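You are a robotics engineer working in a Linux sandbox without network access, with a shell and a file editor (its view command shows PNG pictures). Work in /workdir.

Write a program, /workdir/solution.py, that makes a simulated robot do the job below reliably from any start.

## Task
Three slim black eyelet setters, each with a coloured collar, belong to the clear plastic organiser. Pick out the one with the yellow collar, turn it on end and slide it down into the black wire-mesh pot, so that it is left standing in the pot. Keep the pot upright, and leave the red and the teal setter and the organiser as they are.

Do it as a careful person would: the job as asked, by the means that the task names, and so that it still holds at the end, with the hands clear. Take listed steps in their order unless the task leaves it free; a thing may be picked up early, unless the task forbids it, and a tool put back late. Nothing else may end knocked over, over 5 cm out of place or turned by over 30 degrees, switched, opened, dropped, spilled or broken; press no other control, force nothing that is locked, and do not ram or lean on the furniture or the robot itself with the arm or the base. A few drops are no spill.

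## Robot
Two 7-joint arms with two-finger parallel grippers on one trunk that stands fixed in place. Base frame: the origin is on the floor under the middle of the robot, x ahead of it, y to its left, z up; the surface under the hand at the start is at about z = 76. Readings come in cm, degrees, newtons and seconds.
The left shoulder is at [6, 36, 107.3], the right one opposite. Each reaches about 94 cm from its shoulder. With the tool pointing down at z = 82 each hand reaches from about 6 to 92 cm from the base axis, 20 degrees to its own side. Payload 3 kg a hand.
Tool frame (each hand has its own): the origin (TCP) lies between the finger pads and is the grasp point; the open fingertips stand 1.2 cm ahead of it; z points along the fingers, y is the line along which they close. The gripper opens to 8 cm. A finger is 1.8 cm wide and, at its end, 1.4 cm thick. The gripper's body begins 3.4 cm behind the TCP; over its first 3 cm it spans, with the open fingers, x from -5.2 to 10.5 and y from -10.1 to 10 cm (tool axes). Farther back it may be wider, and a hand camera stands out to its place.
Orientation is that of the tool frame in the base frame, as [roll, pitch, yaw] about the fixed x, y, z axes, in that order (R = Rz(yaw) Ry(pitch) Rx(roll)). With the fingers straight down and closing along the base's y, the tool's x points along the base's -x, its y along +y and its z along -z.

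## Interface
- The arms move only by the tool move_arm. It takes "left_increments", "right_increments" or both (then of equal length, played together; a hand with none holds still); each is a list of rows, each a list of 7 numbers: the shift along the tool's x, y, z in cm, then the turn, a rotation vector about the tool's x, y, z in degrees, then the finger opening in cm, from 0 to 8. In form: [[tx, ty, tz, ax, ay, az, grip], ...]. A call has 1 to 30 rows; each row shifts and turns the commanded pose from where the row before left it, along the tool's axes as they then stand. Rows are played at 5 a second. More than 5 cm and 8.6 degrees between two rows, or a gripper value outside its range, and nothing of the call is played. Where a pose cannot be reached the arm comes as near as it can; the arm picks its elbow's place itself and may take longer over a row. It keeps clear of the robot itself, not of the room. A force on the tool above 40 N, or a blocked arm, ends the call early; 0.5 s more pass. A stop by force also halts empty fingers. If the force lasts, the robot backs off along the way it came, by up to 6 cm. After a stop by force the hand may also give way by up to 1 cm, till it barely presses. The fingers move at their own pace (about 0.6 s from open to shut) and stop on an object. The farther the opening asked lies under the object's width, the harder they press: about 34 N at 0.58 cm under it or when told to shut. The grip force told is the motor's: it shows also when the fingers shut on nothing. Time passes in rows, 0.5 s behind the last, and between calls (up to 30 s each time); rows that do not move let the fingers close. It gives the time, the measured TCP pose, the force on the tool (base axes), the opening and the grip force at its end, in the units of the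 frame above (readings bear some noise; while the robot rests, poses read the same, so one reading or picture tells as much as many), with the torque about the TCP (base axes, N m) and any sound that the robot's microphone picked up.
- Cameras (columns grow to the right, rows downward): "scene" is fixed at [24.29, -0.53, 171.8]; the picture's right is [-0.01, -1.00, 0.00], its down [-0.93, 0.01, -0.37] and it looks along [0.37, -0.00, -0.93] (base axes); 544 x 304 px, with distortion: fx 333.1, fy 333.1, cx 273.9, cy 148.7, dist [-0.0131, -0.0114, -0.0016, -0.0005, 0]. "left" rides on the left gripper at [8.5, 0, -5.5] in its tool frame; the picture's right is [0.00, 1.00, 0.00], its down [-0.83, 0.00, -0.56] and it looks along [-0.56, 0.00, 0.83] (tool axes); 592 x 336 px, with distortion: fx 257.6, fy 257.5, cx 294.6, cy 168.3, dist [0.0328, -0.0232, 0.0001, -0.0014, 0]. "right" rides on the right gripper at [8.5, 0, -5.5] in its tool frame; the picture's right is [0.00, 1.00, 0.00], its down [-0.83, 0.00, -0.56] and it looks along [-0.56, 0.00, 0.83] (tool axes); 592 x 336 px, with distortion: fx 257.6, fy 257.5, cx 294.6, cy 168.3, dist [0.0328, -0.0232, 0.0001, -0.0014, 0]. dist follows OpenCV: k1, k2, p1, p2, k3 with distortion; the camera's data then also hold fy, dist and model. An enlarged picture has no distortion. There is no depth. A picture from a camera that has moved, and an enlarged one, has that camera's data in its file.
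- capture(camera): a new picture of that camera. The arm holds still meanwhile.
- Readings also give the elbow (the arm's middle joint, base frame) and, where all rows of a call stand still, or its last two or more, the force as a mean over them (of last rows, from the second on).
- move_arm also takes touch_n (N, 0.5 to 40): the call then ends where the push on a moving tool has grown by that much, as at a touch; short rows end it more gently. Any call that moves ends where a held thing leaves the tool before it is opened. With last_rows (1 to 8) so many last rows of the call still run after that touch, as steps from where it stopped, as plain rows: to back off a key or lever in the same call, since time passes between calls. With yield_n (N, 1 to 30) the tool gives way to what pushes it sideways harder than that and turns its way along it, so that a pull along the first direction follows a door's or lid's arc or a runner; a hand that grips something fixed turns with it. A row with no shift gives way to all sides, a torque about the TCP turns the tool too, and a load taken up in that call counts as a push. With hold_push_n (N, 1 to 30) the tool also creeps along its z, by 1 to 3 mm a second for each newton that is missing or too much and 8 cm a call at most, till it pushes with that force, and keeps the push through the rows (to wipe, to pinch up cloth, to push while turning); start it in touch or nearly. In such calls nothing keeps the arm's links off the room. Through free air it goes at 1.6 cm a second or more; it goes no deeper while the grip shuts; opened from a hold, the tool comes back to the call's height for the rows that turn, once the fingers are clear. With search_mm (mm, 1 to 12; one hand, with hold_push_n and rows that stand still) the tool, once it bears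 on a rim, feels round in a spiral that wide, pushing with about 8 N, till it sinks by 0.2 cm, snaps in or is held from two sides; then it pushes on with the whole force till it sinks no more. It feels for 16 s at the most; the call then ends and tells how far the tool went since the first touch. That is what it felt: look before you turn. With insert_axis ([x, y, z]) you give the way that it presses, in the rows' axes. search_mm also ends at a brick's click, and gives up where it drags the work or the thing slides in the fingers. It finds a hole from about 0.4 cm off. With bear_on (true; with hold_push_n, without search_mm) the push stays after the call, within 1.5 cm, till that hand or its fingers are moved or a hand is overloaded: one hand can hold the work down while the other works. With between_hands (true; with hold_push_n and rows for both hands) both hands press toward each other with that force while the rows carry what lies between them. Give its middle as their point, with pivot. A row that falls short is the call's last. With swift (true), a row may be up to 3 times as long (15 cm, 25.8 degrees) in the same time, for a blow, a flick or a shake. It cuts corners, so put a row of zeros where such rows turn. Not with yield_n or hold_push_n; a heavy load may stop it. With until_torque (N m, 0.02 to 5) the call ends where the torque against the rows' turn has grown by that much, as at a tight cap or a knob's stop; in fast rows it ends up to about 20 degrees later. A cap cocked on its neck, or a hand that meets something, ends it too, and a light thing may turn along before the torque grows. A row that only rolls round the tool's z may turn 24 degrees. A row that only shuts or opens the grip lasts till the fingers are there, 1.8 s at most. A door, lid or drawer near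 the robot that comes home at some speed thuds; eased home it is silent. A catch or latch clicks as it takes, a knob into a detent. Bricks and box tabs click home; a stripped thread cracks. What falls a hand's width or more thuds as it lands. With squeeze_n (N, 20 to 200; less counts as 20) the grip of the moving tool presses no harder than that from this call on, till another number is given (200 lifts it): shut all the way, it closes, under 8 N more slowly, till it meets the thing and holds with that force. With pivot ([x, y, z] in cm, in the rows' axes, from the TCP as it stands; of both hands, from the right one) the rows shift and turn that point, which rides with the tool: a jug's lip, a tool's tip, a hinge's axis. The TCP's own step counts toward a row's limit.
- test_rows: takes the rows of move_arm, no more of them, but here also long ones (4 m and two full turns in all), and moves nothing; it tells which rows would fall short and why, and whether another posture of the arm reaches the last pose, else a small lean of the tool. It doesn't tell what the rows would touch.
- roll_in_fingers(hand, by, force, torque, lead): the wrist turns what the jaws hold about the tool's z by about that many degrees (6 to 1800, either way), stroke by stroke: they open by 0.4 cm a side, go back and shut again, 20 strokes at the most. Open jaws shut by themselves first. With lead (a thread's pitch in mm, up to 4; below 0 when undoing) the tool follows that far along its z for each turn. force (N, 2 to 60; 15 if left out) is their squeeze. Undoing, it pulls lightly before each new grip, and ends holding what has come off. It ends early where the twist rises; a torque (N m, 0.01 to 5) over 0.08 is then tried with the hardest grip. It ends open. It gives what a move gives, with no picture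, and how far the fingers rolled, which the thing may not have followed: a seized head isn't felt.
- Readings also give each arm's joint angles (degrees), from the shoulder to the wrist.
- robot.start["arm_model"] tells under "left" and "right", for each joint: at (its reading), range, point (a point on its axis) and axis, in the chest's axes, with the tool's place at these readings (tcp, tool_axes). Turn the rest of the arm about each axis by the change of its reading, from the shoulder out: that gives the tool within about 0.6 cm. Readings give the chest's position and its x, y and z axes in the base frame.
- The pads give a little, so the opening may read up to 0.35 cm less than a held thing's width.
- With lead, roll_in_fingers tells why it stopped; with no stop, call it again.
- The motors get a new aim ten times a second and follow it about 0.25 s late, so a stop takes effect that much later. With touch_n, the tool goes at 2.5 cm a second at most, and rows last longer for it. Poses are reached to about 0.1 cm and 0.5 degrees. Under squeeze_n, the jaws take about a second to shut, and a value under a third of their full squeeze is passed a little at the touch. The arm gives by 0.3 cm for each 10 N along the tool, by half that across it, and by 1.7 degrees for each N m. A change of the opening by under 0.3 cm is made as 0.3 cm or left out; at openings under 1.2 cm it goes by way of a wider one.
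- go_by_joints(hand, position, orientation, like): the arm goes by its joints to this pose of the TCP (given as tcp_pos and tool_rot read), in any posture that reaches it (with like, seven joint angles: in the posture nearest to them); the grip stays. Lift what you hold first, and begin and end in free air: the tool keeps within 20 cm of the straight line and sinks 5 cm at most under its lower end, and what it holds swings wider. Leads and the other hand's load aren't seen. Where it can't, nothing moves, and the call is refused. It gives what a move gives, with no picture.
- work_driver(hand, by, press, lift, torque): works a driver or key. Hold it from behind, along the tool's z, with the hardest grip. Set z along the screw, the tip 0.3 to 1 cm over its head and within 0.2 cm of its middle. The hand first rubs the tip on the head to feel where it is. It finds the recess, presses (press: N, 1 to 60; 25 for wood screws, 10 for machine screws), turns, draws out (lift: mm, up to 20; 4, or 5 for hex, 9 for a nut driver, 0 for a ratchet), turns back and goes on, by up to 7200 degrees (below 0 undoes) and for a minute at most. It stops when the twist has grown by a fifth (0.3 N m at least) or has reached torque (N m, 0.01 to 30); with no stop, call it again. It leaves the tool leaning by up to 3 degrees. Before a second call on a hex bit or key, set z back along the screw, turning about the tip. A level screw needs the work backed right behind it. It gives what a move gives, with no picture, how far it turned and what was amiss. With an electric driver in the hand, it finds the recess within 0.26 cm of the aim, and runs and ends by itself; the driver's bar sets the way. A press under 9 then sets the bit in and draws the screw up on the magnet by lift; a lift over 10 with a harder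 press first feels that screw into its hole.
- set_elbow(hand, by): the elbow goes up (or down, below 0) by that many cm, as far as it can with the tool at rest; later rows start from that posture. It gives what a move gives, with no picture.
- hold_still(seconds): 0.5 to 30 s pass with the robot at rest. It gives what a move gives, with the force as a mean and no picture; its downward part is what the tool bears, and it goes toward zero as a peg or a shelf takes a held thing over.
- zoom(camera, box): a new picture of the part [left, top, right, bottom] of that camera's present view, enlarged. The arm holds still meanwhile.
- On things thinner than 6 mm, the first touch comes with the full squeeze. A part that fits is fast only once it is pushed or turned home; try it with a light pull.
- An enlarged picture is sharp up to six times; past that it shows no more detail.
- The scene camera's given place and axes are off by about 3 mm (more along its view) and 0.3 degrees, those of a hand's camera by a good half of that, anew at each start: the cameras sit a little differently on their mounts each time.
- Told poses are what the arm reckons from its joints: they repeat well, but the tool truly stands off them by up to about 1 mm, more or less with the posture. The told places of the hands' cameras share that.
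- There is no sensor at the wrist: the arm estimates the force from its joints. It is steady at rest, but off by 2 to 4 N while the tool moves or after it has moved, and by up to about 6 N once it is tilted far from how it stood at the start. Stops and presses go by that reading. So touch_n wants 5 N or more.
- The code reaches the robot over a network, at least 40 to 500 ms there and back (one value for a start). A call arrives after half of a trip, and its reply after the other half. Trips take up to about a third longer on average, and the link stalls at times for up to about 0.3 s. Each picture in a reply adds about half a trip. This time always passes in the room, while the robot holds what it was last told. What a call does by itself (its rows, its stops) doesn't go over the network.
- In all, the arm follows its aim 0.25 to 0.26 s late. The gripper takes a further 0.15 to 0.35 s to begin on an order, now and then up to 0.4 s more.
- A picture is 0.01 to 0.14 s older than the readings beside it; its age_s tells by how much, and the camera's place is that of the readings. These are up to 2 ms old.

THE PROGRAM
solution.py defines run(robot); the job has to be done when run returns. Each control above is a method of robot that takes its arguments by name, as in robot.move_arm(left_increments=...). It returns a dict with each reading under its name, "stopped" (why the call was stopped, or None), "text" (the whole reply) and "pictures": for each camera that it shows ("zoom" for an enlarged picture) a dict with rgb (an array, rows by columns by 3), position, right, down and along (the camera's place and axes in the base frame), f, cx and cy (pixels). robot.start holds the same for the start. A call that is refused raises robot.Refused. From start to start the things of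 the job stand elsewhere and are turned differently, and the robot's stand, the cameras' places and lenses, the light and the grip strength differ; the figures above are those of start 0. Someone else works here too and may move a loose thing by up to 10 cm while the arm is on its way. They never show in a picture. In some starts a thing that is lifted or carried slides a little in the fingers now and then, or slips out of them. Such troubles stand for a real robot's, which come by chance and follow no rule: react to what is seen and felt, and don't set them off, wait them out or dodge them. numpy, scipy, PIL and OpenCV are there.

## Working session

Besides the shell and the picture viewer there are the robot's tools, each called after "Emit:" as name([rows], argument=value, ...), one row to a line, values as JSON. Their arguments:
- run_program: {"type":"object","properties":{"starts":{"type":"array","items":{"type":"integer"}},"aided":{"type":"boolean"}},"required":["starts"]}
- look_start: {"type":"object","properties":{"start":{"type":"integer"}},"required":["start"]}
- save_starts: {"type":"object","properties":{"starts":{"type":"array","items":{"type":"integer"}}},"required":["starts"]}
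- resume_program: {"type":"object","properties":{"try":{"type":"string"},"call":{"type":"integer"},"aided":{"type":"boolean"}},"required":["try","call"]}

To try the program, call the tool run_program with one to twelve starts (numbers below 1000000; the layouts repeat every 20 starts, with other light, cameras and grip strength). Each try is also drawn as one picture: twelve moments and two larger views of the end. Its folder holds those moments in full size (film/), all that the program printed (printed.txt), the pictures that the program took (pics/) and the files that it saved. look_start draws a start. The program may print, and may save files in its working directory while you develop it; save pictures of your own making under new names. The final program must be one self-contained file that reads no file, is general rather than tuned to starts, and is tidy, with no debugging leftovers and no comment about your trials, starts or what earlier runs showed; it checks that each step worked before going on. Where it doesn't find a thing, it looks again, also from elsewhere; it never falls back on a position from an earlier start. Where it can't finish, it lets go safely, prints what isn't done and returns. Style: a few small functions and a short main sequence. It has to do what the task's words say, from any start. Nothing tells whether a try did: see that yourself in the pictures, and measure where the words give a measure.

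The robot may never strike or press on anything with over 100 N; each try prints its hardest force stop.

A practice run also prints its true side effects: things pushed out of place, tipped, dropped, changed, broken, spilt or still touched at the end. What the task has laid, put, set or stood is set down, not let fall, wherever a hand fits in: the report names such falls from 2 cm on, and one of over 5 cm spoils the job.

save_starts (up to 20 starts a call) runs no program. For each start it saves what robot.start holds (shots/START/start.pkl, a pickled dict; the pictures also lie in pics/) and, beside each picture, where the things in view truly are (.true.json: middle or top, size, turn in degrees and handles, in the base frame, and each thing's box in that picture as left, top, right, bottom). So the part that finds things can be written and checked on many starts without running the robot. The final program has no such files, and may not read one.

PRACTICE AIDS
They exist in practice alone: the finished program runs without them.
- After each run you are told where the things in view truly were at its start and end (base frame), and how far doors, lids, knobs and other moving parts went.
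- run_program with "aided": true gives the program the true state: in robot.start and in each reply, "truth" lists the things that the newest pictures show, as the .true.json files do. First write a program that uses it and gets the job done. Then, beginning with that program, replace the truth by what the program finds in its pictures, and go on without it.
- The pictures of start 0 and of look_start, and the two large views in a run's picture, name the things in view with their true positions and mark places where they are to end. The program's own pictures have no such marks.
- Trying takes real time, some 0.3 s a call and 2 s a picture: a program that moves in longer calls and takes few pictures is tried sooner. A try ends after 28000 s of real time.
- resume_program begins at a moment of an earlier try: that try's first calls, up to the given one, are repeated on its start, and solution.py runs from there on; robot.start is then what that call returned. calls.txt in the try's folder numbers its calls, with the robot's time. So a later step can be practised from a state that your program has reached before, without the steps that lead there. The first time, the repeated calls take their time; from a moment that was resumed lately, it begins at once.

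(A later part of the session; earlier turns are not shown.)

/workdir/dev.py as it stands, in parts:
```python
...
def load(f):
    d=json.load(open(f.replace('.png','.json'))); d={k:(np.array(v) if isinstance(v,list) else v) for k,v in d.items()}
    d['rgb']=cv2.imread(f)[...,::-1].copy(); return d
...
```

View /workdir/runs/027_start103/film.png

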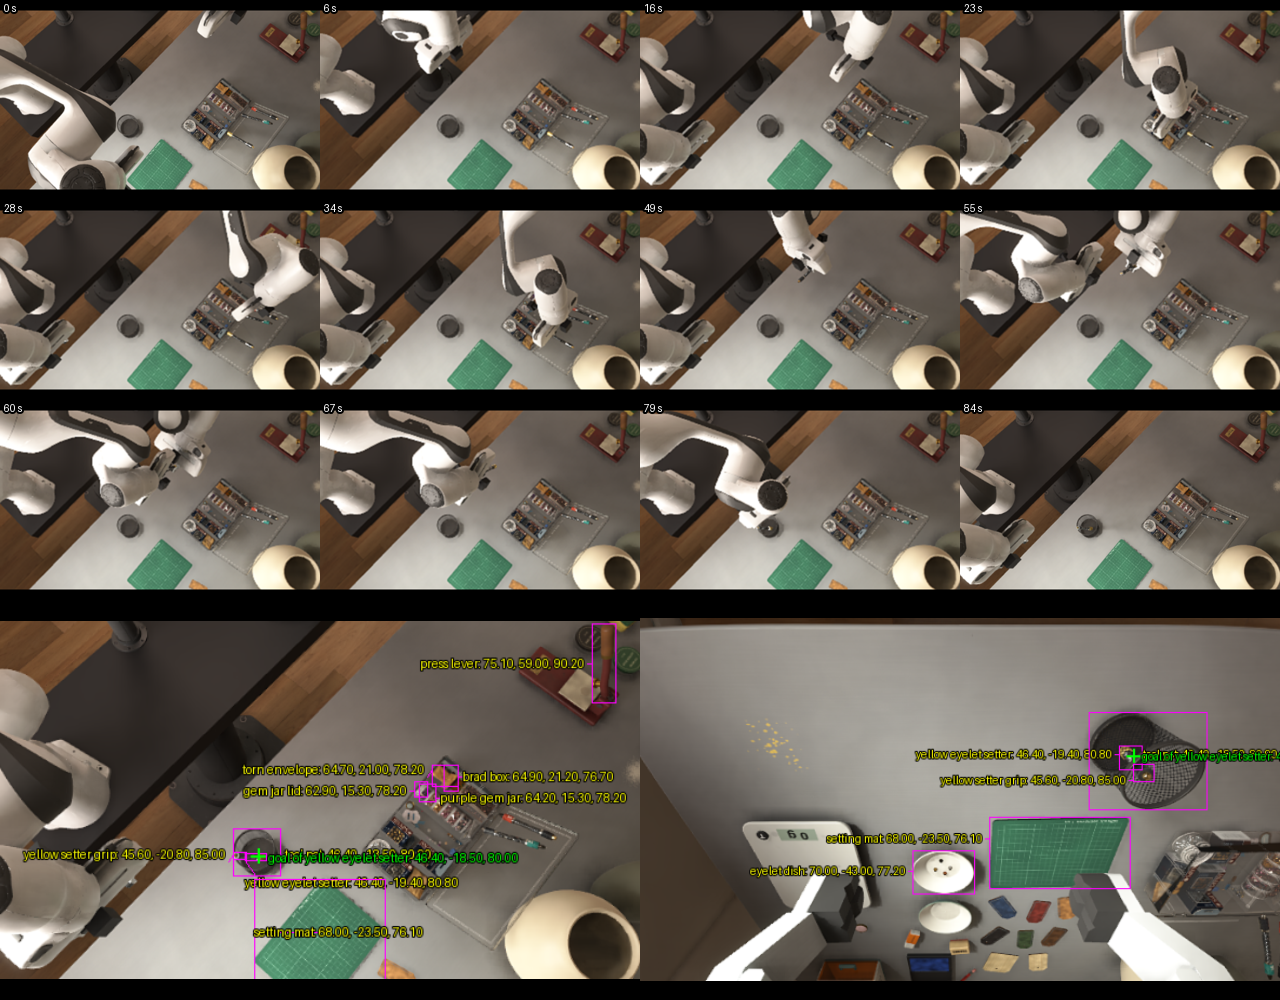

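```bash
cd /workdir && ls runs/027_start103 runs/027_start103/pics runs/027_start103/film; tail -n 22 runs/027_start103/calls.txt | cut -c1-260; cat runs/027_start103/printed.txt
```

```text
runs/027_start103:
calls.txt
film
film.png
pics
printed.txt
solution.py

runs/027_start103/film:
00_0s.png
01_6s.png
02_16s.png
03_23s.png
04_28s.png
05_34s.png
06_49s.png
07_55s.png
08_60s.png
09_67s.png
10_79s.png
11_84s.png

runs/027_start103/pics:
000_left.json
000_left.png
000_right.json
000_right.png
000_scene.json
000_scene.png
003_right.json
003_right.png
006_right.json
006_right.png
008_right.json
008_right.png
010_right.json
010_right.png
012_right.json
012_right.png
017_left.json
017_left.png
020_left.json
020_left.png
023_left.json
023_left.png
025_left.json
025_left.png
028_left.json
028_left.png
033_left.json
033_left.png
043_right.json
043_right.png
046_right.json
046_right.png
057_right.json
057_right.png
062_right.json
062_right.png
064_right.json
064_right.png
067_right.json
067_right.png
069_right.json
069_right.png
071_right.json
071_right.png
39 58.8 s move_arm
40 60.4 s move_arm
41 61.9 s move_arm
42 63.3 s move_arm
43 66.9 s move_arm
44 68.9 s move_arm
45 70.7 s move_arm
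46 70.8 s capture
47 72.7 s move_arm
48 73.8 s move_arm
49 75.4 s move_arm
50 75.5 s capture
51 77.0 s move_arm
52 77.0 s capture
53 79.4 s move_arm
54 79.4 s capture
55 80.3 s move_arm
56 80.4 s capture
57 81.2 s move_arm
58 81.3 s capture
59 82.5 s move_arm
60 84.1 s move_arm
Looking afresh: the setter slipped out of the fingers
Done.
```

```bash
cd /workdir && python - <<'E'
import json
from PIL import Image
d='runs/027_start103/pics/'
names=['057_right','062_right','067_right','069_right']
W=Image.new('RGB',(1184,672))
for i,n in enumerate(names):
    W.paste(Image.open(d+n+'.png'),((i%2)*592,(i//2)*336))
    j=json.load(open(d+n+'.json')); print(n,j.get('position'))
W.save('my_103.png')
E
```

```text
057_right [39.65, -17.64, 106.87]
062_right [22.0, -25.57, 111.79]
067_right [36.73, -13.92, 106.66]
069_right [36.57, -17.92, 106.69]
```

View /workdir/my_103.png

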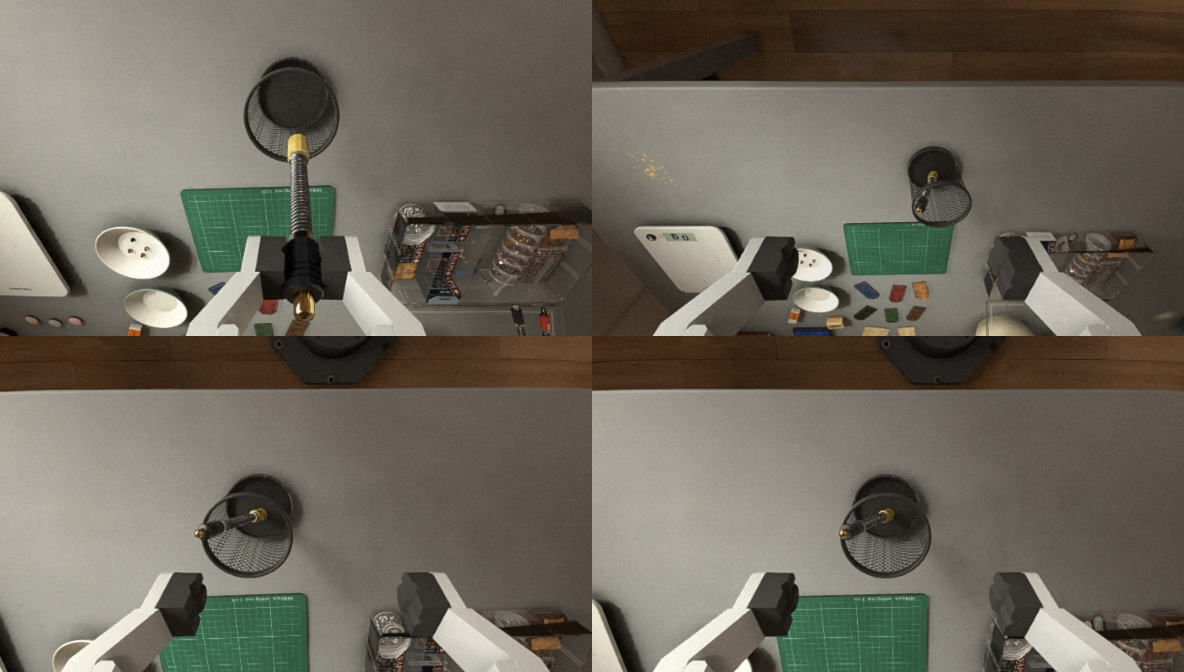

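View /workdir/runs/027_start110/film.png

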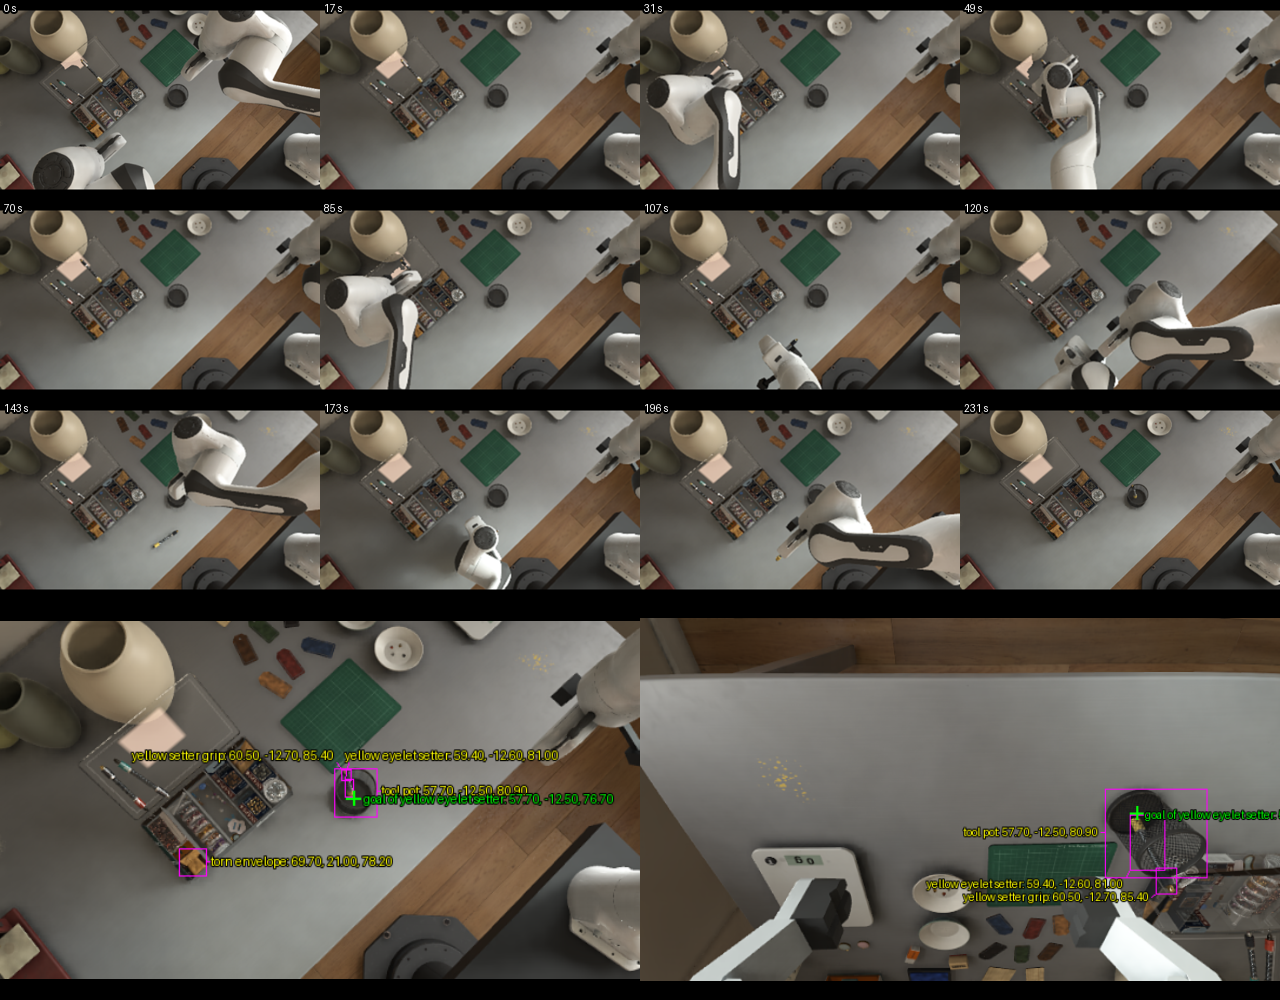

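Emit:
run_program(starts=[112,113,114,115,116,117,118,119,120,121,122,123])

```text
start 112: the program ran to its end; ended at 93 s after 63 calls; force stops 0; side effects: none; picture: runs/028_start112/film.png
truly, at the start (base frame, cm): yellow eyelet setter middle [76.5, 6.2, 84.0], turned -90.0 degrees; tool pot middle [38.9, -10.2, 80.9], turned -95.0 degrees; red setter grip middle [81.0, 20.9, 86.8], slid to -0.0 (shut 0.0, open 4.0); red eyelet setter middle [77.4, 20.8, 84.2], turned -90.0 degrees; teal eyelet setter middle [79.3, 17.3, 85.8], turned 99.0 degrees; teal setter grip middle [75.5, 16.5, 83.3], slid to -0.0 (shut 0.0, open 4.0); torn envelope middle [59.7, 21.0, 78.2], turned -90.0 degrees; maroon button middle [61.0, 23.1, 77.4], turned -70.0 degrees; organiser lid middle [80.1, 9.9, 85.4], turned to 144.1 degrees (shut 0.0, open 144.0); black button middle [62.1, 23.1, 77.3], turned -70.0 degrees; seed bead bag middle [68.4, 21.2, 78.8], turned -90.0 degrees; green button middle [59.9, 23.2, 77.4], turned -70.0 degrees; amber gem jar middle [63.2, 15.3, 78.2], turned -90.0 degrees; topaz gem jar middle [61.2, 15.3, 78.2], turned -90.0 degrees; mauve gem jar middle [65.2, 15.3, 78.2], turned -90.0 degrees; purple gem jar middle [59.2, 15.3, 78.2], turned -90.0 degrees
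truly, at the end (base frame, cm): yellow eyelet setter middle [40.6, -10.1, 81.0], turned -179.0 degrees; tool pot middle [38.9, -10.2, 80.9], turned -95.0 degrees; yellow setter grip middle [41.7, -10.0, 85.3], slid to -0.0 (shut 0.0, open 4.0); eyelet dish middle [65.0, -43.0, 77.2], turned -90.0 degrees; press lever middle [70.1, 59.0, 90.2], turned to -48.0 degrees (shut -48.0, open 1.0); torn envelope middle [59.7, 21.0, 78.2], turned -90.0 degrees; brad box middle [59.9, 21.2, 76.7], turned -90.0 degrees; setting mat middle [63.0, -23.5, 76.1], turned -89.0 degrees; purple gem jar middle [59.2, 15.3, 78.2], turned -90.0 degrees; topaz gem jar middle [61.2, 15.3, 78.2], turned -90.0 degrees; amber gem jar middle [63.2, 15.3, 78.2], turned -90.0 degrees; seed bead bag middle [68.4, 21.2, 78.8], turned -90.0 degrees; leaf charm packet middle [67.5, 21.1, 76.8], turned -90.0 degrees
truly, parts that move: red setter grip slides from 0 (shut) to 40 (open) mm: -0 at the start, -0 to -0 on the way, -0 at the end; teal setter grip slides from 0 (shut) to 40 (open) mm: -0 at the start, -0 to -0 on the way, -0 at the end; organiser lid turns from 0 (shut) to 144 (open) degrees: 144.1 at the start, 144.1 to 144.2 on the way, 144.2 at the end; press lever turns from -48 (shut) to 1 (open) degrees: -48 at the start, -48 to -48 on the way, -48 at the end; yellow setter grip slides from 0 (shut) to 40 (open) mm: -0 at the start, -0 to 0.2 on the way, -0 at the end
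Done.

start 113: the program ran to its end; ended at 88 s after 63 calls; force stops 0; side effects: none; picture: runs/028_start113/film.png
truly, at the start (base frame, cm): yellow eyelet setter middle [86.5, 6.2, 84.0], turned -90.0 degrees; tool pot middle [50.9, -13.3, 80.9], turned 151.0 degrees; setting mat middle [73.0, -23.5, 76.1], turned -89.0 degrees; eyelet dish middle [75.0, -43.0, 77.2], turned -90.0 degrees; gem jar lid middle [67.9, 15.3, 78.2], turned -90.0 degrees; torn envelope middle [69.7, 21.0, 78.2], turned -90.0 degrees; purple gem jar middle [69.2, 15.3, 78.2], turned -90.0 degrees; eyelet pot lid middle [69.9, -1.1, 78.8], turned -90.0 degrees; green button middle [69.9, 23.2, 77.4], turned -70.0 degrees; topaz gem jar middle [71.2, 15.3, 78.2], turned -90.0 degrees; maroon button middle [71.0, 23.1, 77.4], turned -70.0 degrees; brad box middle [70.0, 21.2, 76.7], turned -90.0 degrees; amber gem jar middle [73.2, 15.3, 78.2], turned -90.0 degrees; eyelet pot middle [69.7, -1.1, 77.5], turned -90.0 degrees; mauve gem jar middle [75.2, 15.3, 78.2], turned -90.0 degrees; pewter flower snap box middle [75.5, -1.2, 77.3], turned -90.0 degrees
truly, at the end (base frame, cm): yellow eyelet setter middle [52.7, -13.3, 81.0], turned 178.0 degrees; tool pot middle [50.9, -13.3, 80.9], turned 151.0 degrees; yellow setter grip middle [53.8, -13.2, 85.4], slid to -0.0 (shut 0.0, open 4.0); torn envelope middle [69.7, 21.0, 78.2], turned -90.0 degrees
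truly, parts that move: yellow setter grip slides from 0 (shut) to 40 (open) mm: -0 at the start, -0 to 0.3 on the way, -0 at the end; organiser lid turns from 0 (shut) to 144 (open) degrees: 144.1 at the start, 144.1 to 144.2 on the way, 144.2 at the end; teal setter grip slides from 0 (shut) to 40 (open) mm: -0 at the start, -0 to -0 on the way, -0 at the end; red setter grip slides from 0 (shut) to 40 (open) mm: -0 at the start, -0 to -0 on the way, -0 at the end
Done.

start 114: the program ran to its end; ended at 816 s after 511 calls; force stops 0; side effects: none; picture: runs/028_start114/film.png
truly, at the start (base frame, cm): yellow eyelet setter middle [86.5, 1.2, 84.0], turned -90.0 degrees; tool pot middle [48.7, -20.6, 80.9], turned 165.0 degrees; torn envelope middle [69.7, 16.0, 78.2], turned -90.0 degrees; gem jar lid middle [67.9, 10.3, 78.2], turned -90.0 degrees; green button middle [69.9, 18.2, 77.4], turned -70.0 degrees; purple gem jar middle [69.2, 10.3, 78.2], turned -90.0 degrees; maroon button middle [71.0, 18.1, 77.4], turned -70.0 degrees; brad box middle [69.9, 16.2, 76.7], turned -90.0 degrees; topaz gem jar middle [71.2, 10.3, 78.2], turned -90.0 degrees; amber gem jar middle [73.2, 10.3, 78.2], turned -90.0 degrees; letter charm middle [68.3, 6.6, 76.3], turned -90.0 degrees; mauve gem jar middle [75.2, 10.3, 78.2], turned -90.0 degrees; ribbon slide middle [70.7, 4.8, 76.3], turned -90.0 degrees; setting mat middle [73.0, -28.5, 76.1], turned -89.0 degrees; seed bead bag middle [78.4, 16.2, 78.8], turned -90.0 degrees; rose gem jar middle [77.2, 10.3, 78.2], turned -90.0 degrees
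truly, at the end (base frame, cm): yellow eyelet setter middle [50.2, -20.8, 81.0], turned 89.0 degrees; tool pot middle [48.5, -20.5, 80.9], turned 165.0 degrees; yellow setter grip middle [51.2, -21.2, 85.3], slid to -0.0 (shut 0.0, open 4.0)
truly, parts that move: yellow setter grip slides from 0 (shut) to 40 (open) mm: -0 at the start, -0 to 0.3 on the way, -0 at the end; organiser lid turns from 0 (shut) to 144 (open) degrees: 144.1 at the start, 144.1 to 144.5 on the way, 144.5 at the end; teal setter grip slides from 0 (shut) to 40 (open) mm: -0 at the start, -0 to -0 on the way, -0 at the end; red setter grip slides from 0 (shut) to 40 (open) mm: -0 at the start, -0 to -0 on the way, -0 at the end
Looking afresh: the setter slipped out of the fingers
Looking afresh: the setter slipped out of the fingers
Looking afresh: the setter slipped out of the fingers
Looking afresh: the setter slipped out of the fingers
Looking afresh: the setter slipped out of the fingers
Looking afresh: the setter slipped out of the fingers
Looking afresh: the fingers could not get at the setter
Looking afresh: the setter slipped out of the fingers
Looking afresh: the setter slipped out of the fingers
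Looking afresh: the setter slipped out of the fingers
Looking afresh: the setter slipped out of the fingers
Done.

start 115: the program ran to its end; ended at 103 s after 64 calls; force stops 0; side effects: none; picture: runs/028_start115/film.png
truly, at the start (base frame, cm): yellow eyelet setter middle [81.5, 11.2, 84.0], turned -90.0 degrees; tool pot middle [38.7, 2.4, 80.9], turned 97.0 degrees; setting mat middle [68.0, -18.5, 76.1], turned -89.0 degrees; eyelet pot lid middle [64.9, 3.9, 78.8], turned -90.0 degrees; eyelet pot middle [64.7, 3.9, 77.5], turned -90.0 degrees; pewter flower snap box middle [70.5, 3.8, 77.3], turned -90.0 degrees; tan leather blank middle [83.5, -12.5, 76.1], turned -77.0 degrees; gem jar lid middle [62.9, 20.3, 78.2], turned -90.0 degrees; torn envelope middle [64.7, 26.0, 78.2], turned -90.0 degrees; moonstone envelope middle [74.9, 3.9, 77.7], turned -90.0 degrees; eyelet dish middle [70.0, -38.0, 77.2], turned -90.0 degrees; green button middle [64.9, 28.2, 77.4], turned -70.0 degrees; red leather blank middle [84.9, -18.4, 76.1], turned -98.0 degrees; gold star snap box middle [65.7, 9.5, 77.3], turned -91.0 degrees; purple gem jar middle [64.2, 20.3, 78.2], turned -90.0 degrees; maroon button middle [66.0, 28.1, 77.4], turned -70.0 degrees
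truly, at the end (base frame, cm): yellow eyelet setter middle [40.5, 2.5, 81.0], turned 179.0 degrees; tool pot middle [38.7, 2.4, 80.9], turned 97.0 degrees; torn envelope middle [64.7, 26.0, 78.2], turned -90.0 degrees; gem jar lid middle [62.9, 20.3, 78.2], turned -90.0 degrees; eyelet dish middle [70.0, -38.0, 77.2], turned -90.0 degrees; purple gem jar middle [64.2, 20.3, 78.2], turned -90.0 degrees; yellow setter grip middle [41.5, 2.3, 85.4], slid to -0.0 (shut 0.0, open 4.0); topaz gem jar middle [66.2, 20.3, 78.2], turned -90.0 degrees; bead scale tare button middle [61.4, -66.5, 77.9], slid to -0.0 (shut 0.0, open 0.2); amber gem jar middle [68.2, 20.3, 78.2], turned -90.0 degrees
truly, parts that move: yellow setter grip slides from 0 (shut) to 40 (open) mm: -0 at the start, -0 to 0.1 on the way, -0 at the end; organiser lid turns from 0 (shut) to 144 (open) degrees: 144.1 at the start, 144.1 to 144.2 on the way, 144.2 at the end; teal setter grip slides from 0 (shut) to 40 (open) mm: -0 at the start, -0 to -0 on the way, -0 at the end; red setter grip slides from 0 (shut) to 40 (open) mm: -0 at the start, -0 to -0 on the way, -0 at the end; bead scale tare button slides from 0 (shut) to 2 (open) mm: -0 at the start, -0 to -0 on the way, -0 at the end
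Done.

start 116: the program ran to its end; ended at 103 s after 63 calls; force stops 0; side effects: none; picture: runs/028_start116/film.png
truly, at the start (base frame, cm): yellow eyelet setter middle [81.5, 6.2, 84.0], turned -90.0 degrees; tool pot middle [41.3, -17.5, 80.9], turned 50.0 degrees; torn envelope middle [64.7, 21.0, 78.2], turned -90.0 degrees; gem jar lid middle [62.9, 15.3, 78.2], turned -90.0 degrees; purple gem jar middle [64.2, 15.3, 78.2], turned -90.0 degrees; teal setter grip middle [80.5, 16.5, 83.3], slid to -0.0 (shut 0.0, open 4.0); topaz gem jar middle [66.2, 15.3, 78.2], turned -90.0 degrees; red eyelet setter middle [82.4, 20.8, 84.2], turned -90.0 degrees; teal eyelet setter middle [84.3, 17.3, 85.8], turned 99.0 degrees; amber gem jar middle [68.2, 15.3, 78.2], turned -90.0 degrees; red setter grip middle [86.0, 20.9, 86.8], slid to -0.0 (shut 0.0, open 4.0); green button middle [64.9, 23.2, 77.4], turned -70.0 degrees; maroon button middle [66.0, 23.1, 77.4], turned -70.0 degrees; mauve gem jar middle [70.2, 15.3, 78.2], turned -90.0 degrees; black button middle [67.1, 23.1, 77.3], turned -70.0 degrees; brad box middle [65.0, 21.2, 76.7], turned -90.0 degrees
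truly, at the end (base frame, cm): yellow eyelet setter middle [43.2, -17.6, 81.0], turned -180.0 degrees; tool pot middle [41.3, -17.5, 80.9], turned 50.0 degrees; yellow setter grip middle [44.2, -17.7, 85.4], slid to -0.0 (shut 0.0, open 4.0); eyelet dish middle [70.0, -43.0, 77.2], turned -90.0 degrees; torn envelope middle [64.7, 21.0, 78.2], turned -90.0 degrees; brad box middle [64.9, 21.2, 76.7], turned -90.0 degrees; gem jar lid middle [62.9, 15.3, 78.2], turned -90.0 degrees; setting mat middle [68.0, -23.5, 76.1], turned -89.0 degrees; purple gem jar middle [64.2, 15.3, 78.2], turned -90.0 degrees
truly, parts that move: teal setter grip slides from 0 (shut) to 40 (open) mm: -0 at the start, -0 to -0 on the way, -0 at the end; red setter grip slides from 0 (shut) to 40 (open) mm: -0 at the start, -0 to -0 on the way, -0 at the end; press lever turns from -48 (shut) to 1 (open) degrees: -48 at the start, -48 to -48 on the way, -48 at the end; yellow setter grip slides from 0 (shut) to 40 (open) mm: -0 at the start, -0 to 0.2 on the way, -0 at the end; organiser lid turns from 0 (shut) to 144 (open) degrees: 144.1 at the start, 144.1 to 144.2 on the way, 144.2 at the end
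Done.

start 117: the program ran to its end; ended at 100 s after 63 calls; force stops 0; side effects: none; picture: runs/028_start117/film.png
truly, at the start (base frame, cm): yellow eyelet setter middle [81.5, 6.2, 84.0], turned -90.0 degrees; tool pot middle [52.7, -15.5, 80.9], turned -29.0 degrees; torn envelope middle [64.7, 21.0, 78.2], turned -90.0 degrees; grey button middle [64.1, 23.4, 77.3], turned -70.0 degrees; green button middle [64.9, 23.2, 77.4], turned -70.0 degrees; maroon button middle [66.0, 23.2, 77.4], turned -70.0 degrees; gem jar lid middle [62.9, 15.3, 78.2], turned -90.0 degrees; purple gem jar middle [64.2, 15.3, 78.2], turned -90.0 degrees; black button middle [67.1, 23.2, 77.3], turned -70.0 degrees; topaz gem jar middle [66.2, 15.3, 78.2], turned -90.0 degrees; red eyelet setter middle [82.4, 20.9, 84.2], turned -90.0 degrees; brad box middle [64.9, 21.2, 76.7], turned -90.0 degrees; amber gem jar middle [68.2, 15.3, 78.2], turned -90.0 degrees; teal setter grip middle [80.5, 16.5, 83.3], slid to -0.0 (shut 0.0, open 4.0); mauve gem jar middle [70.2, 15.3, 78.2], turned -90.0 degrees; teal eyelet setter middle [84.3, 17.4, 85.8], turned 99.0 degrees
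truly, at the end (base frame, cm): yellow eyelet setter middle [54.7, -15.4, 81.0], turned -180.0 degrees; tool pot middle [52.7, -15.5, 80.9], turned -29.0 degrees; yellow setter grip middle [55.6, -15.3, 85.4], slid to -0.0 (shut 0.0, open 4.0); eyelet dish middle [70.0, -43.0, 77.2], turned -90.0 degrees; torn envelope middle [64.7, 21.0, 78.2], turned -90.0 degrees; brad box middle [64.9, 21.2, 76.7], turned -90.0 degrees; gem jar lid middle [62.9, 15.3, 78.2], turned -90.0 degrees; setting mat middle [68.0, -23.5, 76.1], turned -88.0 degrees; purple gem jar middle [64.2, 15.3, 78.2], turned -90.0 degrees
truly, parts that move: teal setter grip slides from 0 (shut) to 40 (open) mm: -0 at the start, -0 to -0 on the way, -0 at the end; press lever turns from -48 (shut) to 1 (open) degrees: -48 at the start, -48 to -48 on the way, -48 at the end; yellow setter grip slides from 0 (shut) to 40 (open) mm: -0 at the start, -0 to -0 on the way, -0 at the end; organiser lid turns from 0 (shut) to 144 (open) degrees: 144.1 at the start, 144.1 to 144.2 on the way, 144.2 at the end; red setter grip slides from 0 (shut) to 40 (open) mm: -0 at the start, -0 to -0 on the way, -0 at the end
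Done.

start 118: the program ran to its end; ended at 105 s after 64 calls; force stops 0; side effects: none; picture: runs/028_start118/film.png
truly, at the start (base frame, cm): yellow eyelet setter middle [81.5, 6.2, 84.0], turned -90.0 degrees; tool pot middle [38.3, -3.9, 80.9], turned -169.0 degrees; setting mat middle [68.0, -23.5, 76.1], turned -89.0 degrees; torn envelope middle [64.7, 21.0, 78.2], turned -90.0 degrees; eyelet dish middle [70.0, -43.0, 77.2], turned -90.0 degrees; press lever middle [75.1, 59.0, 90.2], turned to -48.0 degrees (shut -48.0, open 1.0); red eyelet setter middle [82.4, 20.8, 84.2], turned -90.0 degrees; brad box middle [65.0, 21.2, 76.7], turned -90.0 degrees; red setter grip middle [86.0, 20.9, 86.8], slid to -0.0 (shut 0.0, open 4.0); eyelet pot lid middle [64.9, -1.1, 78.8], turned -90.0 degrees; gem jar lid middle [62.9, 15.3, 78.2], turned -90.0 degrees; purple gem jar middle [64.2, 15.3, 78.2], turned -90.0 degrees; seed bead bag middle [73.4, 21.2, 78.8], turned -90.0 degrees; topaz gem jar middle [66.2, 15.3, 78.2], turned -90.0 degrees; teal setter grip middle [80.5, 16.5, 83.3], slid to -0.0 (shut 0.0, open 4.0); teal eyelet setter middle [84.3, 17.3, 85.8], turned 99.0 degrees
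truly, at the end (base frame, cm): yellow eyelet setter middle [40.0, -3.9, 81.0], turned 178.0 degrees; tool pot middle [38.3, -3.9, 80.9], turned -169.0 degrees; yellow setter grip middle [41.1, -3.9, 85.3], slid to -0.0 (shut 0.0, open 4.0); eyelet dish middle [70.0, -43.0, 77.2], turned -90.0 degrees; torn envelope middle [64.7, 21.0, 78.2], turned -90.0 degrees; brad box middle [64.9, 21.2, 76.7], turned -90.0 degrees; gem jar lid middle [62.9, 15.3, 78.2], turned -90.0 degrees; setting mat middle [68.0, -23.5, 76.1], turned -89.0 degrees; purple gem jar middle [64.2, 15.3, 78.2], turned -90.0 degrees
truly, parts that move: press lever turns from -48 (shut) to 1 (open) degrees: -48 at the start, -48 to -48 on the way, -48 at the end; red setter grip slides from 0 (shut) to 40 (open) mm: -0 at the start, -0 to -0 on the way, -0 at the end; teal setter grip slides from 0 (shut) to 40 (open) mm: -0 at the start, -0 to -0 on the way, -0 at the end; yellow setter grip slides from 0 (shut) to 40 (open) mm: -0 at the start, -0 to 0.2 on the way, -0 at the end; organiser lid turns from 0 (shut) to 144 (open) degrees: 144.1 at the start, 144.1 to 144.2 on the way, 144.2 at the end
Done.

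start 119: the program ran to its end; ended at 98 s after 63 calls; force stops 0; side effects: none; picture: runs/028_start119/film.png
truly, at the start (base frame, cm): yellow eyelet setter middle [76.5, 6.2, 84.0], turned -90.0 degrees; tool pot middle [44.3, -21.0, 80.9], turned -104.0 degrees; red setter grip middle [81.0, 20.9, 86.8], slid to -0.0 (shut 0.0, open 4.0); teal eyelet setter middle [79.3, 17.3, 85.8], turned 99.0 degrees; red eyelet setter middle [77.4, 20.8, 84.2], turned -90.0 degrees; teal setter grip middle [75.5, 16.5, 83.3], slid to -0.0 (shut 0.0, open 4.0); organiser lid middle [80.1, 9.9, 85.4], turned to 144.1 degrees (shut 0.0, open 144.0); yellow setter grip middle [80.2, 6.2, 86.5], slid to -0.0 (shut 0.0, open 4.0); seed bead bag middle [68.4, 21.2, 78.8], turned -90.0 degrees; mauve gem jar middle [65.2, 15.3, 78.2], turned -90.0 degrees; rose gem jar middle [67.2, 15.3, 78.2], turned -90.0 degrees; amber gem jar middle [63.2, 15.3, 78.2], turned -90.0 degrees; navy gem jar middle [69.2, 15.2, 78.2], turned -90.0 degrees; torn envelope middle [59.7, 21.0, 78.2], turned -90.0 degrees; topaz gem jar middle [61.2, 15.3, 78.2], turned -90.0 degrees; black button middle [62.1, 23.1, 77.3], turned -70.0 degrees
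truly, at the end (base frame, cm): yellow eyelet setter middle [46.1, -21.4, 81.0], turned 177.0 degrees; tool pot middle [44.3, -21.0, 80.9], turned -104.0 degrees; yellow setter grip middle [47.1, -21.7, 85.4], slid to -0.0 (shut 0.0, open 4.0); eyelet dish middle [65.0, -43.0, 77.2], turned -90.0 degrees; torn envelope middle [59.7, 21.0, 78.2], turned -90.0 degrees; brad box middle [59.9, 21.2, 76.7], turned -90.0 degrees; setting mat middle [63.0, -23.5, 76.1], turned -89.0 degrees; gem jar lid middle [57.9, 15.3, 78.2], turned -90.0 degrees; purple gem jar middle [59.2, 15.3, 78.2], turned -90.0 degrees; topaz gem jar middle [61.2, 15.3, 78.2], turned -90.0 degrees; amber gem jar middle [63.2, 15.3, 78.2], turned -90.0 degrees; seed bead bag middle [68.4, 21.2, 78.8], turned -90.0 degrees; leaf charm packet middle [67.5, 21.1, 76.8], turned -90.0 degrees; letter charm middle [58.3, 11.6, 76.3], turned -90.0 degrees
truly, parts that move: red setter grip slides from 0 (shut) to 40 (open) mm: -0 at the start, -0 to -0 on the way, -0 at the end; teal setter grip slides from 0 (shut) to 40 (open) mm: -0 at the start, -0 to -0 on the way, -0 at the end; organiser lid turns from 0 (shut) to 144 (open) degrees: 144.1 at the start, 144.1 to 144.2 on the way, 144.2 at the end; yellow setter grip slides from 0 (shut) to 40 (open) mm: -0 at the start, -0 to 0.2 on the way, -0 at the end; press lever turns from -48 (shut) to 1 (open) degrees: -48 at the start, -48 to -48 on the way, -48 at the end
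Done.

start 120: the program ran to its end; ended at 106 s after 64 calls; force stops 0; side effects: none; picture: runs/028_start120/film.png
truly, at the start (base frame, cm): yellow eyelet setter middle [81.5, 6.2, 84.0], turned -90.0 degrees; tool pot middle [51.1, -4.7, 80.9], turned -84.0 degrees; gem jar lid middle [62.9, 15.3, 78.2], turned -90.0 degrees; torn envelope middle [64.7, 21.0, 78.2], turned -90.0 degrees; purple gem jar middle [64.2, 15.3, 78.2], turned -90.0 degrees; green button middle [64.9, 23.2, 77.4], turned -70.0 degrees; maroon button middle [66.0, 23.1, 77.4], turned -70.0 degrees; brad box middle [65.0, 21.2, 76.7], turned -90.0 degrees; topaz gem jar middle [66.2, 15.3, 78.2], turned -90.0 degrees; black button middle [67.1, 23.1, 77.3], turned -70.0 degrees; amber gem jar middle [68.2, 15.3, 78.2], turned -90.0 degrees; letter charm middle [63.3, 11.6, 76.3], turned -90.0 degrees; mauve gem jar middle [70.2, 15.3, 78.2], turned -90.0 degrees; ribbon slide middle [65.7, 9.8, 76.3], turned -90.0 degrees; seed bead bag middle [73.4, 21.2, 78.8], turned -90.0 degrees; rose gem jar middle [72.2, 15.3, 78.2], turned -90.0 degrees
truly, at the end (base frame, cm): yellow eyelet setter middle [52.9, -4.8, 81.0], turned 179.0 degrees; tool pot middle [51.1, -4.7, 80.9], turned -84.0 degrees; black eyelet middle [68.4, -43.4, 77.0], turned -90.0 degrees; torn envelope middle [64.7, 21.0, 78.2], turned -90.0 degrees; eyelet dish middle [70.0, -43.0, 77.2], turned -90.0 degrees; nickel eyelet middle [70.3, -41.8, 77.0], turned -90.0 degrees; maroon button middle [66.0, 23.1, 77.4], turned -70.0 degrees; brad box middle [64.9, 21.2, 76.7], turned -90.0 degrees; copper eyelet middle [71.7, -42.8, 77.0], turned -90.0 degrees; yellow setter grip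 middle [53.9, -4.8, 85.4], slid to -0.0 (shut 0.0, open 4.0); gem jar lid middle [62.9, 15.3, 78.2], turned -90.0 degrees; setting mat middle [68.0, -23.5, 76.1], turned -89.0 degrees; purple gem jar middle [64.2, 15.3, 78.2], turned -90.0 degrees
truly, parts that move: press lever turns from -48 (shut) to 1 (open) degrees: -48 at the start, -48 to -48 on the way, -48 at the end; yellow setter grip slides from 0 (shut) to 40 (open) mm: -0 at the start, -0 to 0.1 on the way, -0 at the end; organiser lid turns from 0 (shut) to 144 (open) degrees: 144.1 at the start, 144.1 to 144.2 on the way, 144.2 at the end; teal setter grip slides from 0 (shut) to 40 (open) mm: -0 at the start, -0 to -0 on the way, -0 at the end; red setter grip slides from 0 (shut) to 40 (open) mm: -0 at the start, -0 to -0 on the way, -0 at the end
Done.

start 121: the program ran to its end; ended at 94 s after 63 calls; force stops 0; side effects: none; picture: runs/028_start121/film.png
truly, at the start (base frame, cm): yellow eyelet setter middle [86.5, 1.2, 84.0], turned -90.0 degrees; tool pot middle [54.0, -27.4, 80.9], turned -34.0 degrees; torn envelope middle [69.7, 16.0, 78.2], turned -90.0 degrees; gem jar lid middle [67.9, 10.3, 78.2], turned -90.0 degrees; purple gem jar middle [69.2, 10.3, 78.2], turned -90.0 degrees; green button middle [69.9, 18.2, 77.4], turned -70.0 degrees; maroon button middle [71.0, 18.1, 77.4], turned -70.0 degrees; topaz gem jar middle [71.2, 10.3, 78.2], turned -90.0 degrees; brad box middle [69.9, 16.2, 76.7], turned -90.0 degrees; setting mat middle [73.0, -28.5, 76.1], turned -89.0 degrees; amber gem jar middle [73.2, 10.3, 78.2], turned -90.0 degrees; eyelet dish middle [75.0, -48.0, 77.2], turned -90.0 degrees; letter charm middle [68.3, 6.6, 76.3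], turned -90.0 degrees; mauve gem jar middle [75.2, 10.3, 78.2], turned -90.0 degrees; seed bead bag middle [78.4, 16.2, 78.8], turned -90.0 degrees; ribbon slide middle [70.7, 4.8, 76.3], turned -90.0 degrees
truly, at the end (base frame, cm): yellow eyelet setter middle [55.9, -27.5, 81.0], turned 180.0 degrees; tool pot middle [54.0, -27.4, 80.9], turned -34.0 degrees; yellow setter grip middle [56.9, -27.5, 85.4], slid to -0.0 (shut 0.0, open 4.0)
truly, parts that move: yellow setter grip slides from 0 (shut) to 40 (open) mm: -0 at the start, -0 to 0.3 on the way, -0 at the end; organiser lid turns from 0 (shut) to 144 (open) degrees: 144.1 at the start, 144.1 to 144.3 on the way, 144.3 at the end; teal setter grip slides from 0 (shut) to 40 (open) mm: -0 at the start, -0 to -0 on the way, -0 at the end; red setter grip slides from 0 (shut) to 40 (open) mm: -0 at the start, -0 to -0 on the way, -0 at the end
Done.

start 122: the program ran to its end; ended at 108 s after 64 calls; force stops 0; side effects: none; picture: runs/028_start122/film.png
truly, at the start (base frame, cm): yellow eyelet setter middle [81.5, 6.2, 84.0], turned -90.0 degrees; tool pot middle [42.5, -3.0, 80.9], turned 17.0 degrees; red eyelet setter middle [82.4, 20.8, 84.2], turned -90.0 degrees; red setter grip middle [86.0, 20.9, 86.8], slid to -0.0 (shut 0.0, open 4.0); torn envelope middle [64.7, 21.0, 78.2], turned -90.0 degrees; maroon button middle [66.0, 23.1, 77.4], turned -70.0 degrees; green button middle [64.9, 23.2, 77.4], turned -70.0 degrees; brass button middle [63.6, 22.5, 77.4], turned -70.0 degrees; teal eyelet setter middle [84.3, 17.3, 85.8], turned 99.0 degrees; teal setter grip middle [80.5, 16.5, 83.3], slid to -0.0 (shut 0.0, open 4.0); black button middle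 [67.1, 23.1, 77.3], turned -70.0 degrees; brad box middle [65.0, 21.2, 76.7], turned -90.0 degrees; purple gem jar middle [64.2, 15.3, 78.2], turned -90.0 degrees; seed bead bag middle [73.4, 21.2, 78.8], turned -90.0 degrees; gem jar lid middle [62.9, 15.3, 78.2], turned -90.0 degrees; topaz gem jar middle [66.2, 15.3, 78.2], turned -90.0 degrees
truly, at the end (base frame, cm): yellow eyelet setter middle [44.2, -3.1, 81.0], turned 180.0 degrees; tool pot middle [42.5, -3.0, 80.9], turned 17.0 degrees; black eyelet middle [68.4, -43.4, 77.0], turned -90.0 degrees; eyelet dish middle [70.0, -43.0, 77.2], turned -90.0 degrees; torn envelope middle [64.7, 21.0, 78.2], turned -90.0 degrees; yellow setter grip middle [45.3, -3.3, 85.3], slid to -0.0 (shut 0.0, open 4.0); brad box middle [64.9, 21.2, 76.7], turned -90.0 degrees; gem jar lid middle [62.9, 15.3, 78.2], turned -90.0 degrees; setting mat middle [68.0, -23.5, 76.1], turned -89.0 degrees; purple gem jar middle [64.2, 15.3, 78.2], turned -90.0 degrees
truly, parts that move: red setter grip slides from 0 (shut) to 40 (open) mm: -0 at the start, -0 to -0 on the way, -0 at the end; teal setter grip slides from 0 (shut) to 40 (open) mm: -0 at the start, -0 to -0 on the way, -0 at the end; press lever turns from -48 (shut) to 1 (open) degrees: -48 at the start, -48 to -48 on the way, -48 at the end; yellow setter grip slides from 0 (shut) to 40 (open) mm: -0 at the start, -0 to 0.1 on the way, -0 at the end; organiser lid turns from 0 (shut) to 144 (open) degrees: 144.1 at the start, 144.1 to 144.2 on the way, 144.2 at the end
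Done.

start 123: the program ran to its end; ended at 89 s after 59 calls; force stops 0; side effects: none; picture: runs/028_start123/film.png
truly, at the start (base frame, cm): yellow eyelet setter middle [81.5, 6.2, 84.0], turned -90.0 degrees; tool pot middle [46.5, -18.4, 80.9], turned 77.0 degrees; gem jar lid middle [62.9, 15.3, 78.2], turned -90.0 degrees; purple gem jar middle [64.2, 15.3, 78.2], turned -90.0 degrees; setting mat middle [68.0, -23.5, 76.1], turned -89.0 degrees; topaz gem jar middle [66.2, 15.3, 78.2], turned -90.0 degrees; torn envelope middle [64.7, 21.0, 78.2], turned -90.0 degrees; letter charm middle [63.3, 11.6, 76.3], turned -90.0 degrees; amber gem jar middle [68.2, 15.3, 78.2], turned -90.0 degrees; gold star snap box middle [65.7, 4.5, 77.3], turned -91.0 degrees; ribbon slide middle [65.7, 9.8, 76.3], turned -90.0 degrees; eyelet pot lid middle [64.9, -1.1, 78.8], turned -90.0 degrees; brad box middle [65.0, 21.2, 76.7], turned -90.0 degrees; maroon button middle [66.0, 23.1, 77.4], turned -70.0 degrees; mauve gem jar middle [70.2, 15.3, 78.2], turned -90.0 degrees; bead organiser middle [70.1, 10.0, 78.7], turned -90.0 degrees
truly, at the end (base frame, cm): yellow eyelet setter middle [45.7, -19.5, 80.9], turned -70.0 degrees; tool pot middle [46.3, -18.5, 80.9], turned 77.0 degrees; yellow setter grip middle [44.4, -20.2, 85.1], slid to -0.0 (shut 0.0, open 4.0); torn envelope middle [64.7, 21.0, 78.2], turned -90.0 degrees; eyelet dish middle [70.0, -43.0, 77.2], turned -90.0 degrees; brad box middle [64.9, 21.2, 76.7], turned -90.0 degrees; gem jar lid middle [62.9, 15.3, 78.2], turned -90.0 degrees; setting mat middle [68.0, -23.5, 76.1], turned -89.0 degrees; purple gem jar middle [64.2, 15.3, 78.2], turned -90.0 degrees
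truly, parts that move: press lever turns from -48 (shut) to 1 (open) degrees: -48 at the start, -48 to -48 on the way, -48 at the end; yellow setter grip slides from 0 (shut) to 40 (open) mm: -0 at the start, -0 to 0.2 on the way, -0 at the end; organiser lid turns from 0 (shut) to 144 (open) degrees: 144.1 at the start, 144.1 to 144.3 on the way, 144.3 at the end; teal setter grip slides from 0 (shut) to 40 (open) mm: -0 at the start, -0 to -0 on the way, -0 at the end; red setter grip slides from 0 (shut) to 40 (open) mm: -0 at the start, -0 to -0 on the way, -0 at the end
Looking afresh: the setter slipped out of the fingers
Done.
```

```bash
cd /workdir && tail -n 18 runs/028_start123/calls.txt | tr '\n' ';'; echo; tail -n 22 runs/028_start114/calls.txt | tr '\n' ';'; echo; tail -n 22 runs/028_start122/calls.txt | tr '\n' ';'; echo; python - <<'E'
import json,glob
from PIL import Image
W=Image.new('RGB',(1776,672))
for r,(d,idx) in enumerate((('runs/028_start123/pics/',(-6,-5,-2)),('runs/028_start114/pics/',(-7,-6,-2)))):
    f=sorted(glob.glob(d+'*.png'))
    for i,k in enumerate(idx):
        W.paste(Image.open(f[k]),(i*592,r*336))
        print(f[k],json.load(open(f[k][:-3]+'json')).get('position'))
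W.save('my_123.png')
E
ls -d runs/*_start3 runs/*_start23 runs/*_start43 runs/*_start63 2>/dev/null; for d in $(ls -d runs/*_start3 runs/*_start23 runs/*_start43 runs/*_start63 2>/dev/null); do echo $d $(grep -c -i "slipped" $d/printed.txt) $(tail -n1 $d/calls.txt); done
```

```text
42 64.4 s move_arm;43 68.1 s move_arm;44 70.3 s move_arm;45 72.2 s move_arm;46 72.4 s capture;47 73.9 s move_arm;48 76.5 s move_arm;49 76.7 s capture;50 79.0 s move_arm;51 79.2 s capture;52 82.2 s move_arm;53 82.4 s capture;54 84.3 s move_arm;55 84.5 s capture;56 85.7 s move_arm;57 85.9 s capture;58 87.0 s move_arm;59 88.7 s move_arm;
490 780.2 s capture;491 781.3 s move_arm;492 782.5 s move_arm;493 782.6 s capture;494 784.3 s move_arm;495 788.9 s move_arm;496 790.8 s move_arm;497 796.0 s move_arm;498 797.5 s move_arm;499 800.6 s move_arm;500 803.7 s move_arm;501 803.9 s capture;502 806.5 s move_arm;503 806.7 s capture;504 809.6 s move_arm;505 809.8 s capture;506 811.1 s move_arm;507 811.3 s capture;508 812.3 s move_arm;509 812.5 s capture;510 814.5 s move_arm;511 816.2 s move_arm;
43 72.2 s move_arm;44 74.3 s move_arm;45 76.4 s move_arm;46 76.6 s capture;47 82.3 s move_arm;48 82.5 s capture;49 86.2 s move_arm;50 87.8 s move_arm;51 89.9 s move_arm;52 93.4 s move_arm;53 96.2 s move_arm;54 96.4 s capture;55 98.3 s move_arm;56 98.5 s capture;57 101.0 s move_arm;58 101.3 s capture;59 102.6 s move_arm;60 102.8 s capture;61 103.9 s move_arm;62 104.1 s capture;63 105.5 s move_arm;64 108.4 s move_arm;
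runs/028_start123/pics/057_right.png [39.97, -18.63, 106.83]
runs/028_start123/pics/061_right.png [22.2, -26.58, 111.81]
runs/028_start123/pics/069_right.png [36.85, -18.66, 106.61]
runs/028_start114/pics/543_right.png [33.39, -34.09, 106.75]
runs/028_start114/pics/546_right.png [33.53, -29.99, 106.76]
runs/028_start114/pics/561_right.png [38.72, -20.66, 106.69]
runs/004_start3
runs/007_start3
runs/013_start23
runs/017_start3
runs/019_start43
runs/023_start3
runs/024_start3
runs/025_start63
runs/004_start3 0 34 49.9 s capture
runs/007_start3 4 313 365.0 s move_arm
runs/013_start23 1 111 179.8 s move_arm
runs/017_start3 9 439 733.0 s move_arm
runs/019_start43 0 63 93.6 s move_arm
runs/023_start3 0 63 102.9 s move_arm
runs/024_start3 1 227 368.8 s move_arm
runs/025_start63 0 63 128.2 s move_arm
```

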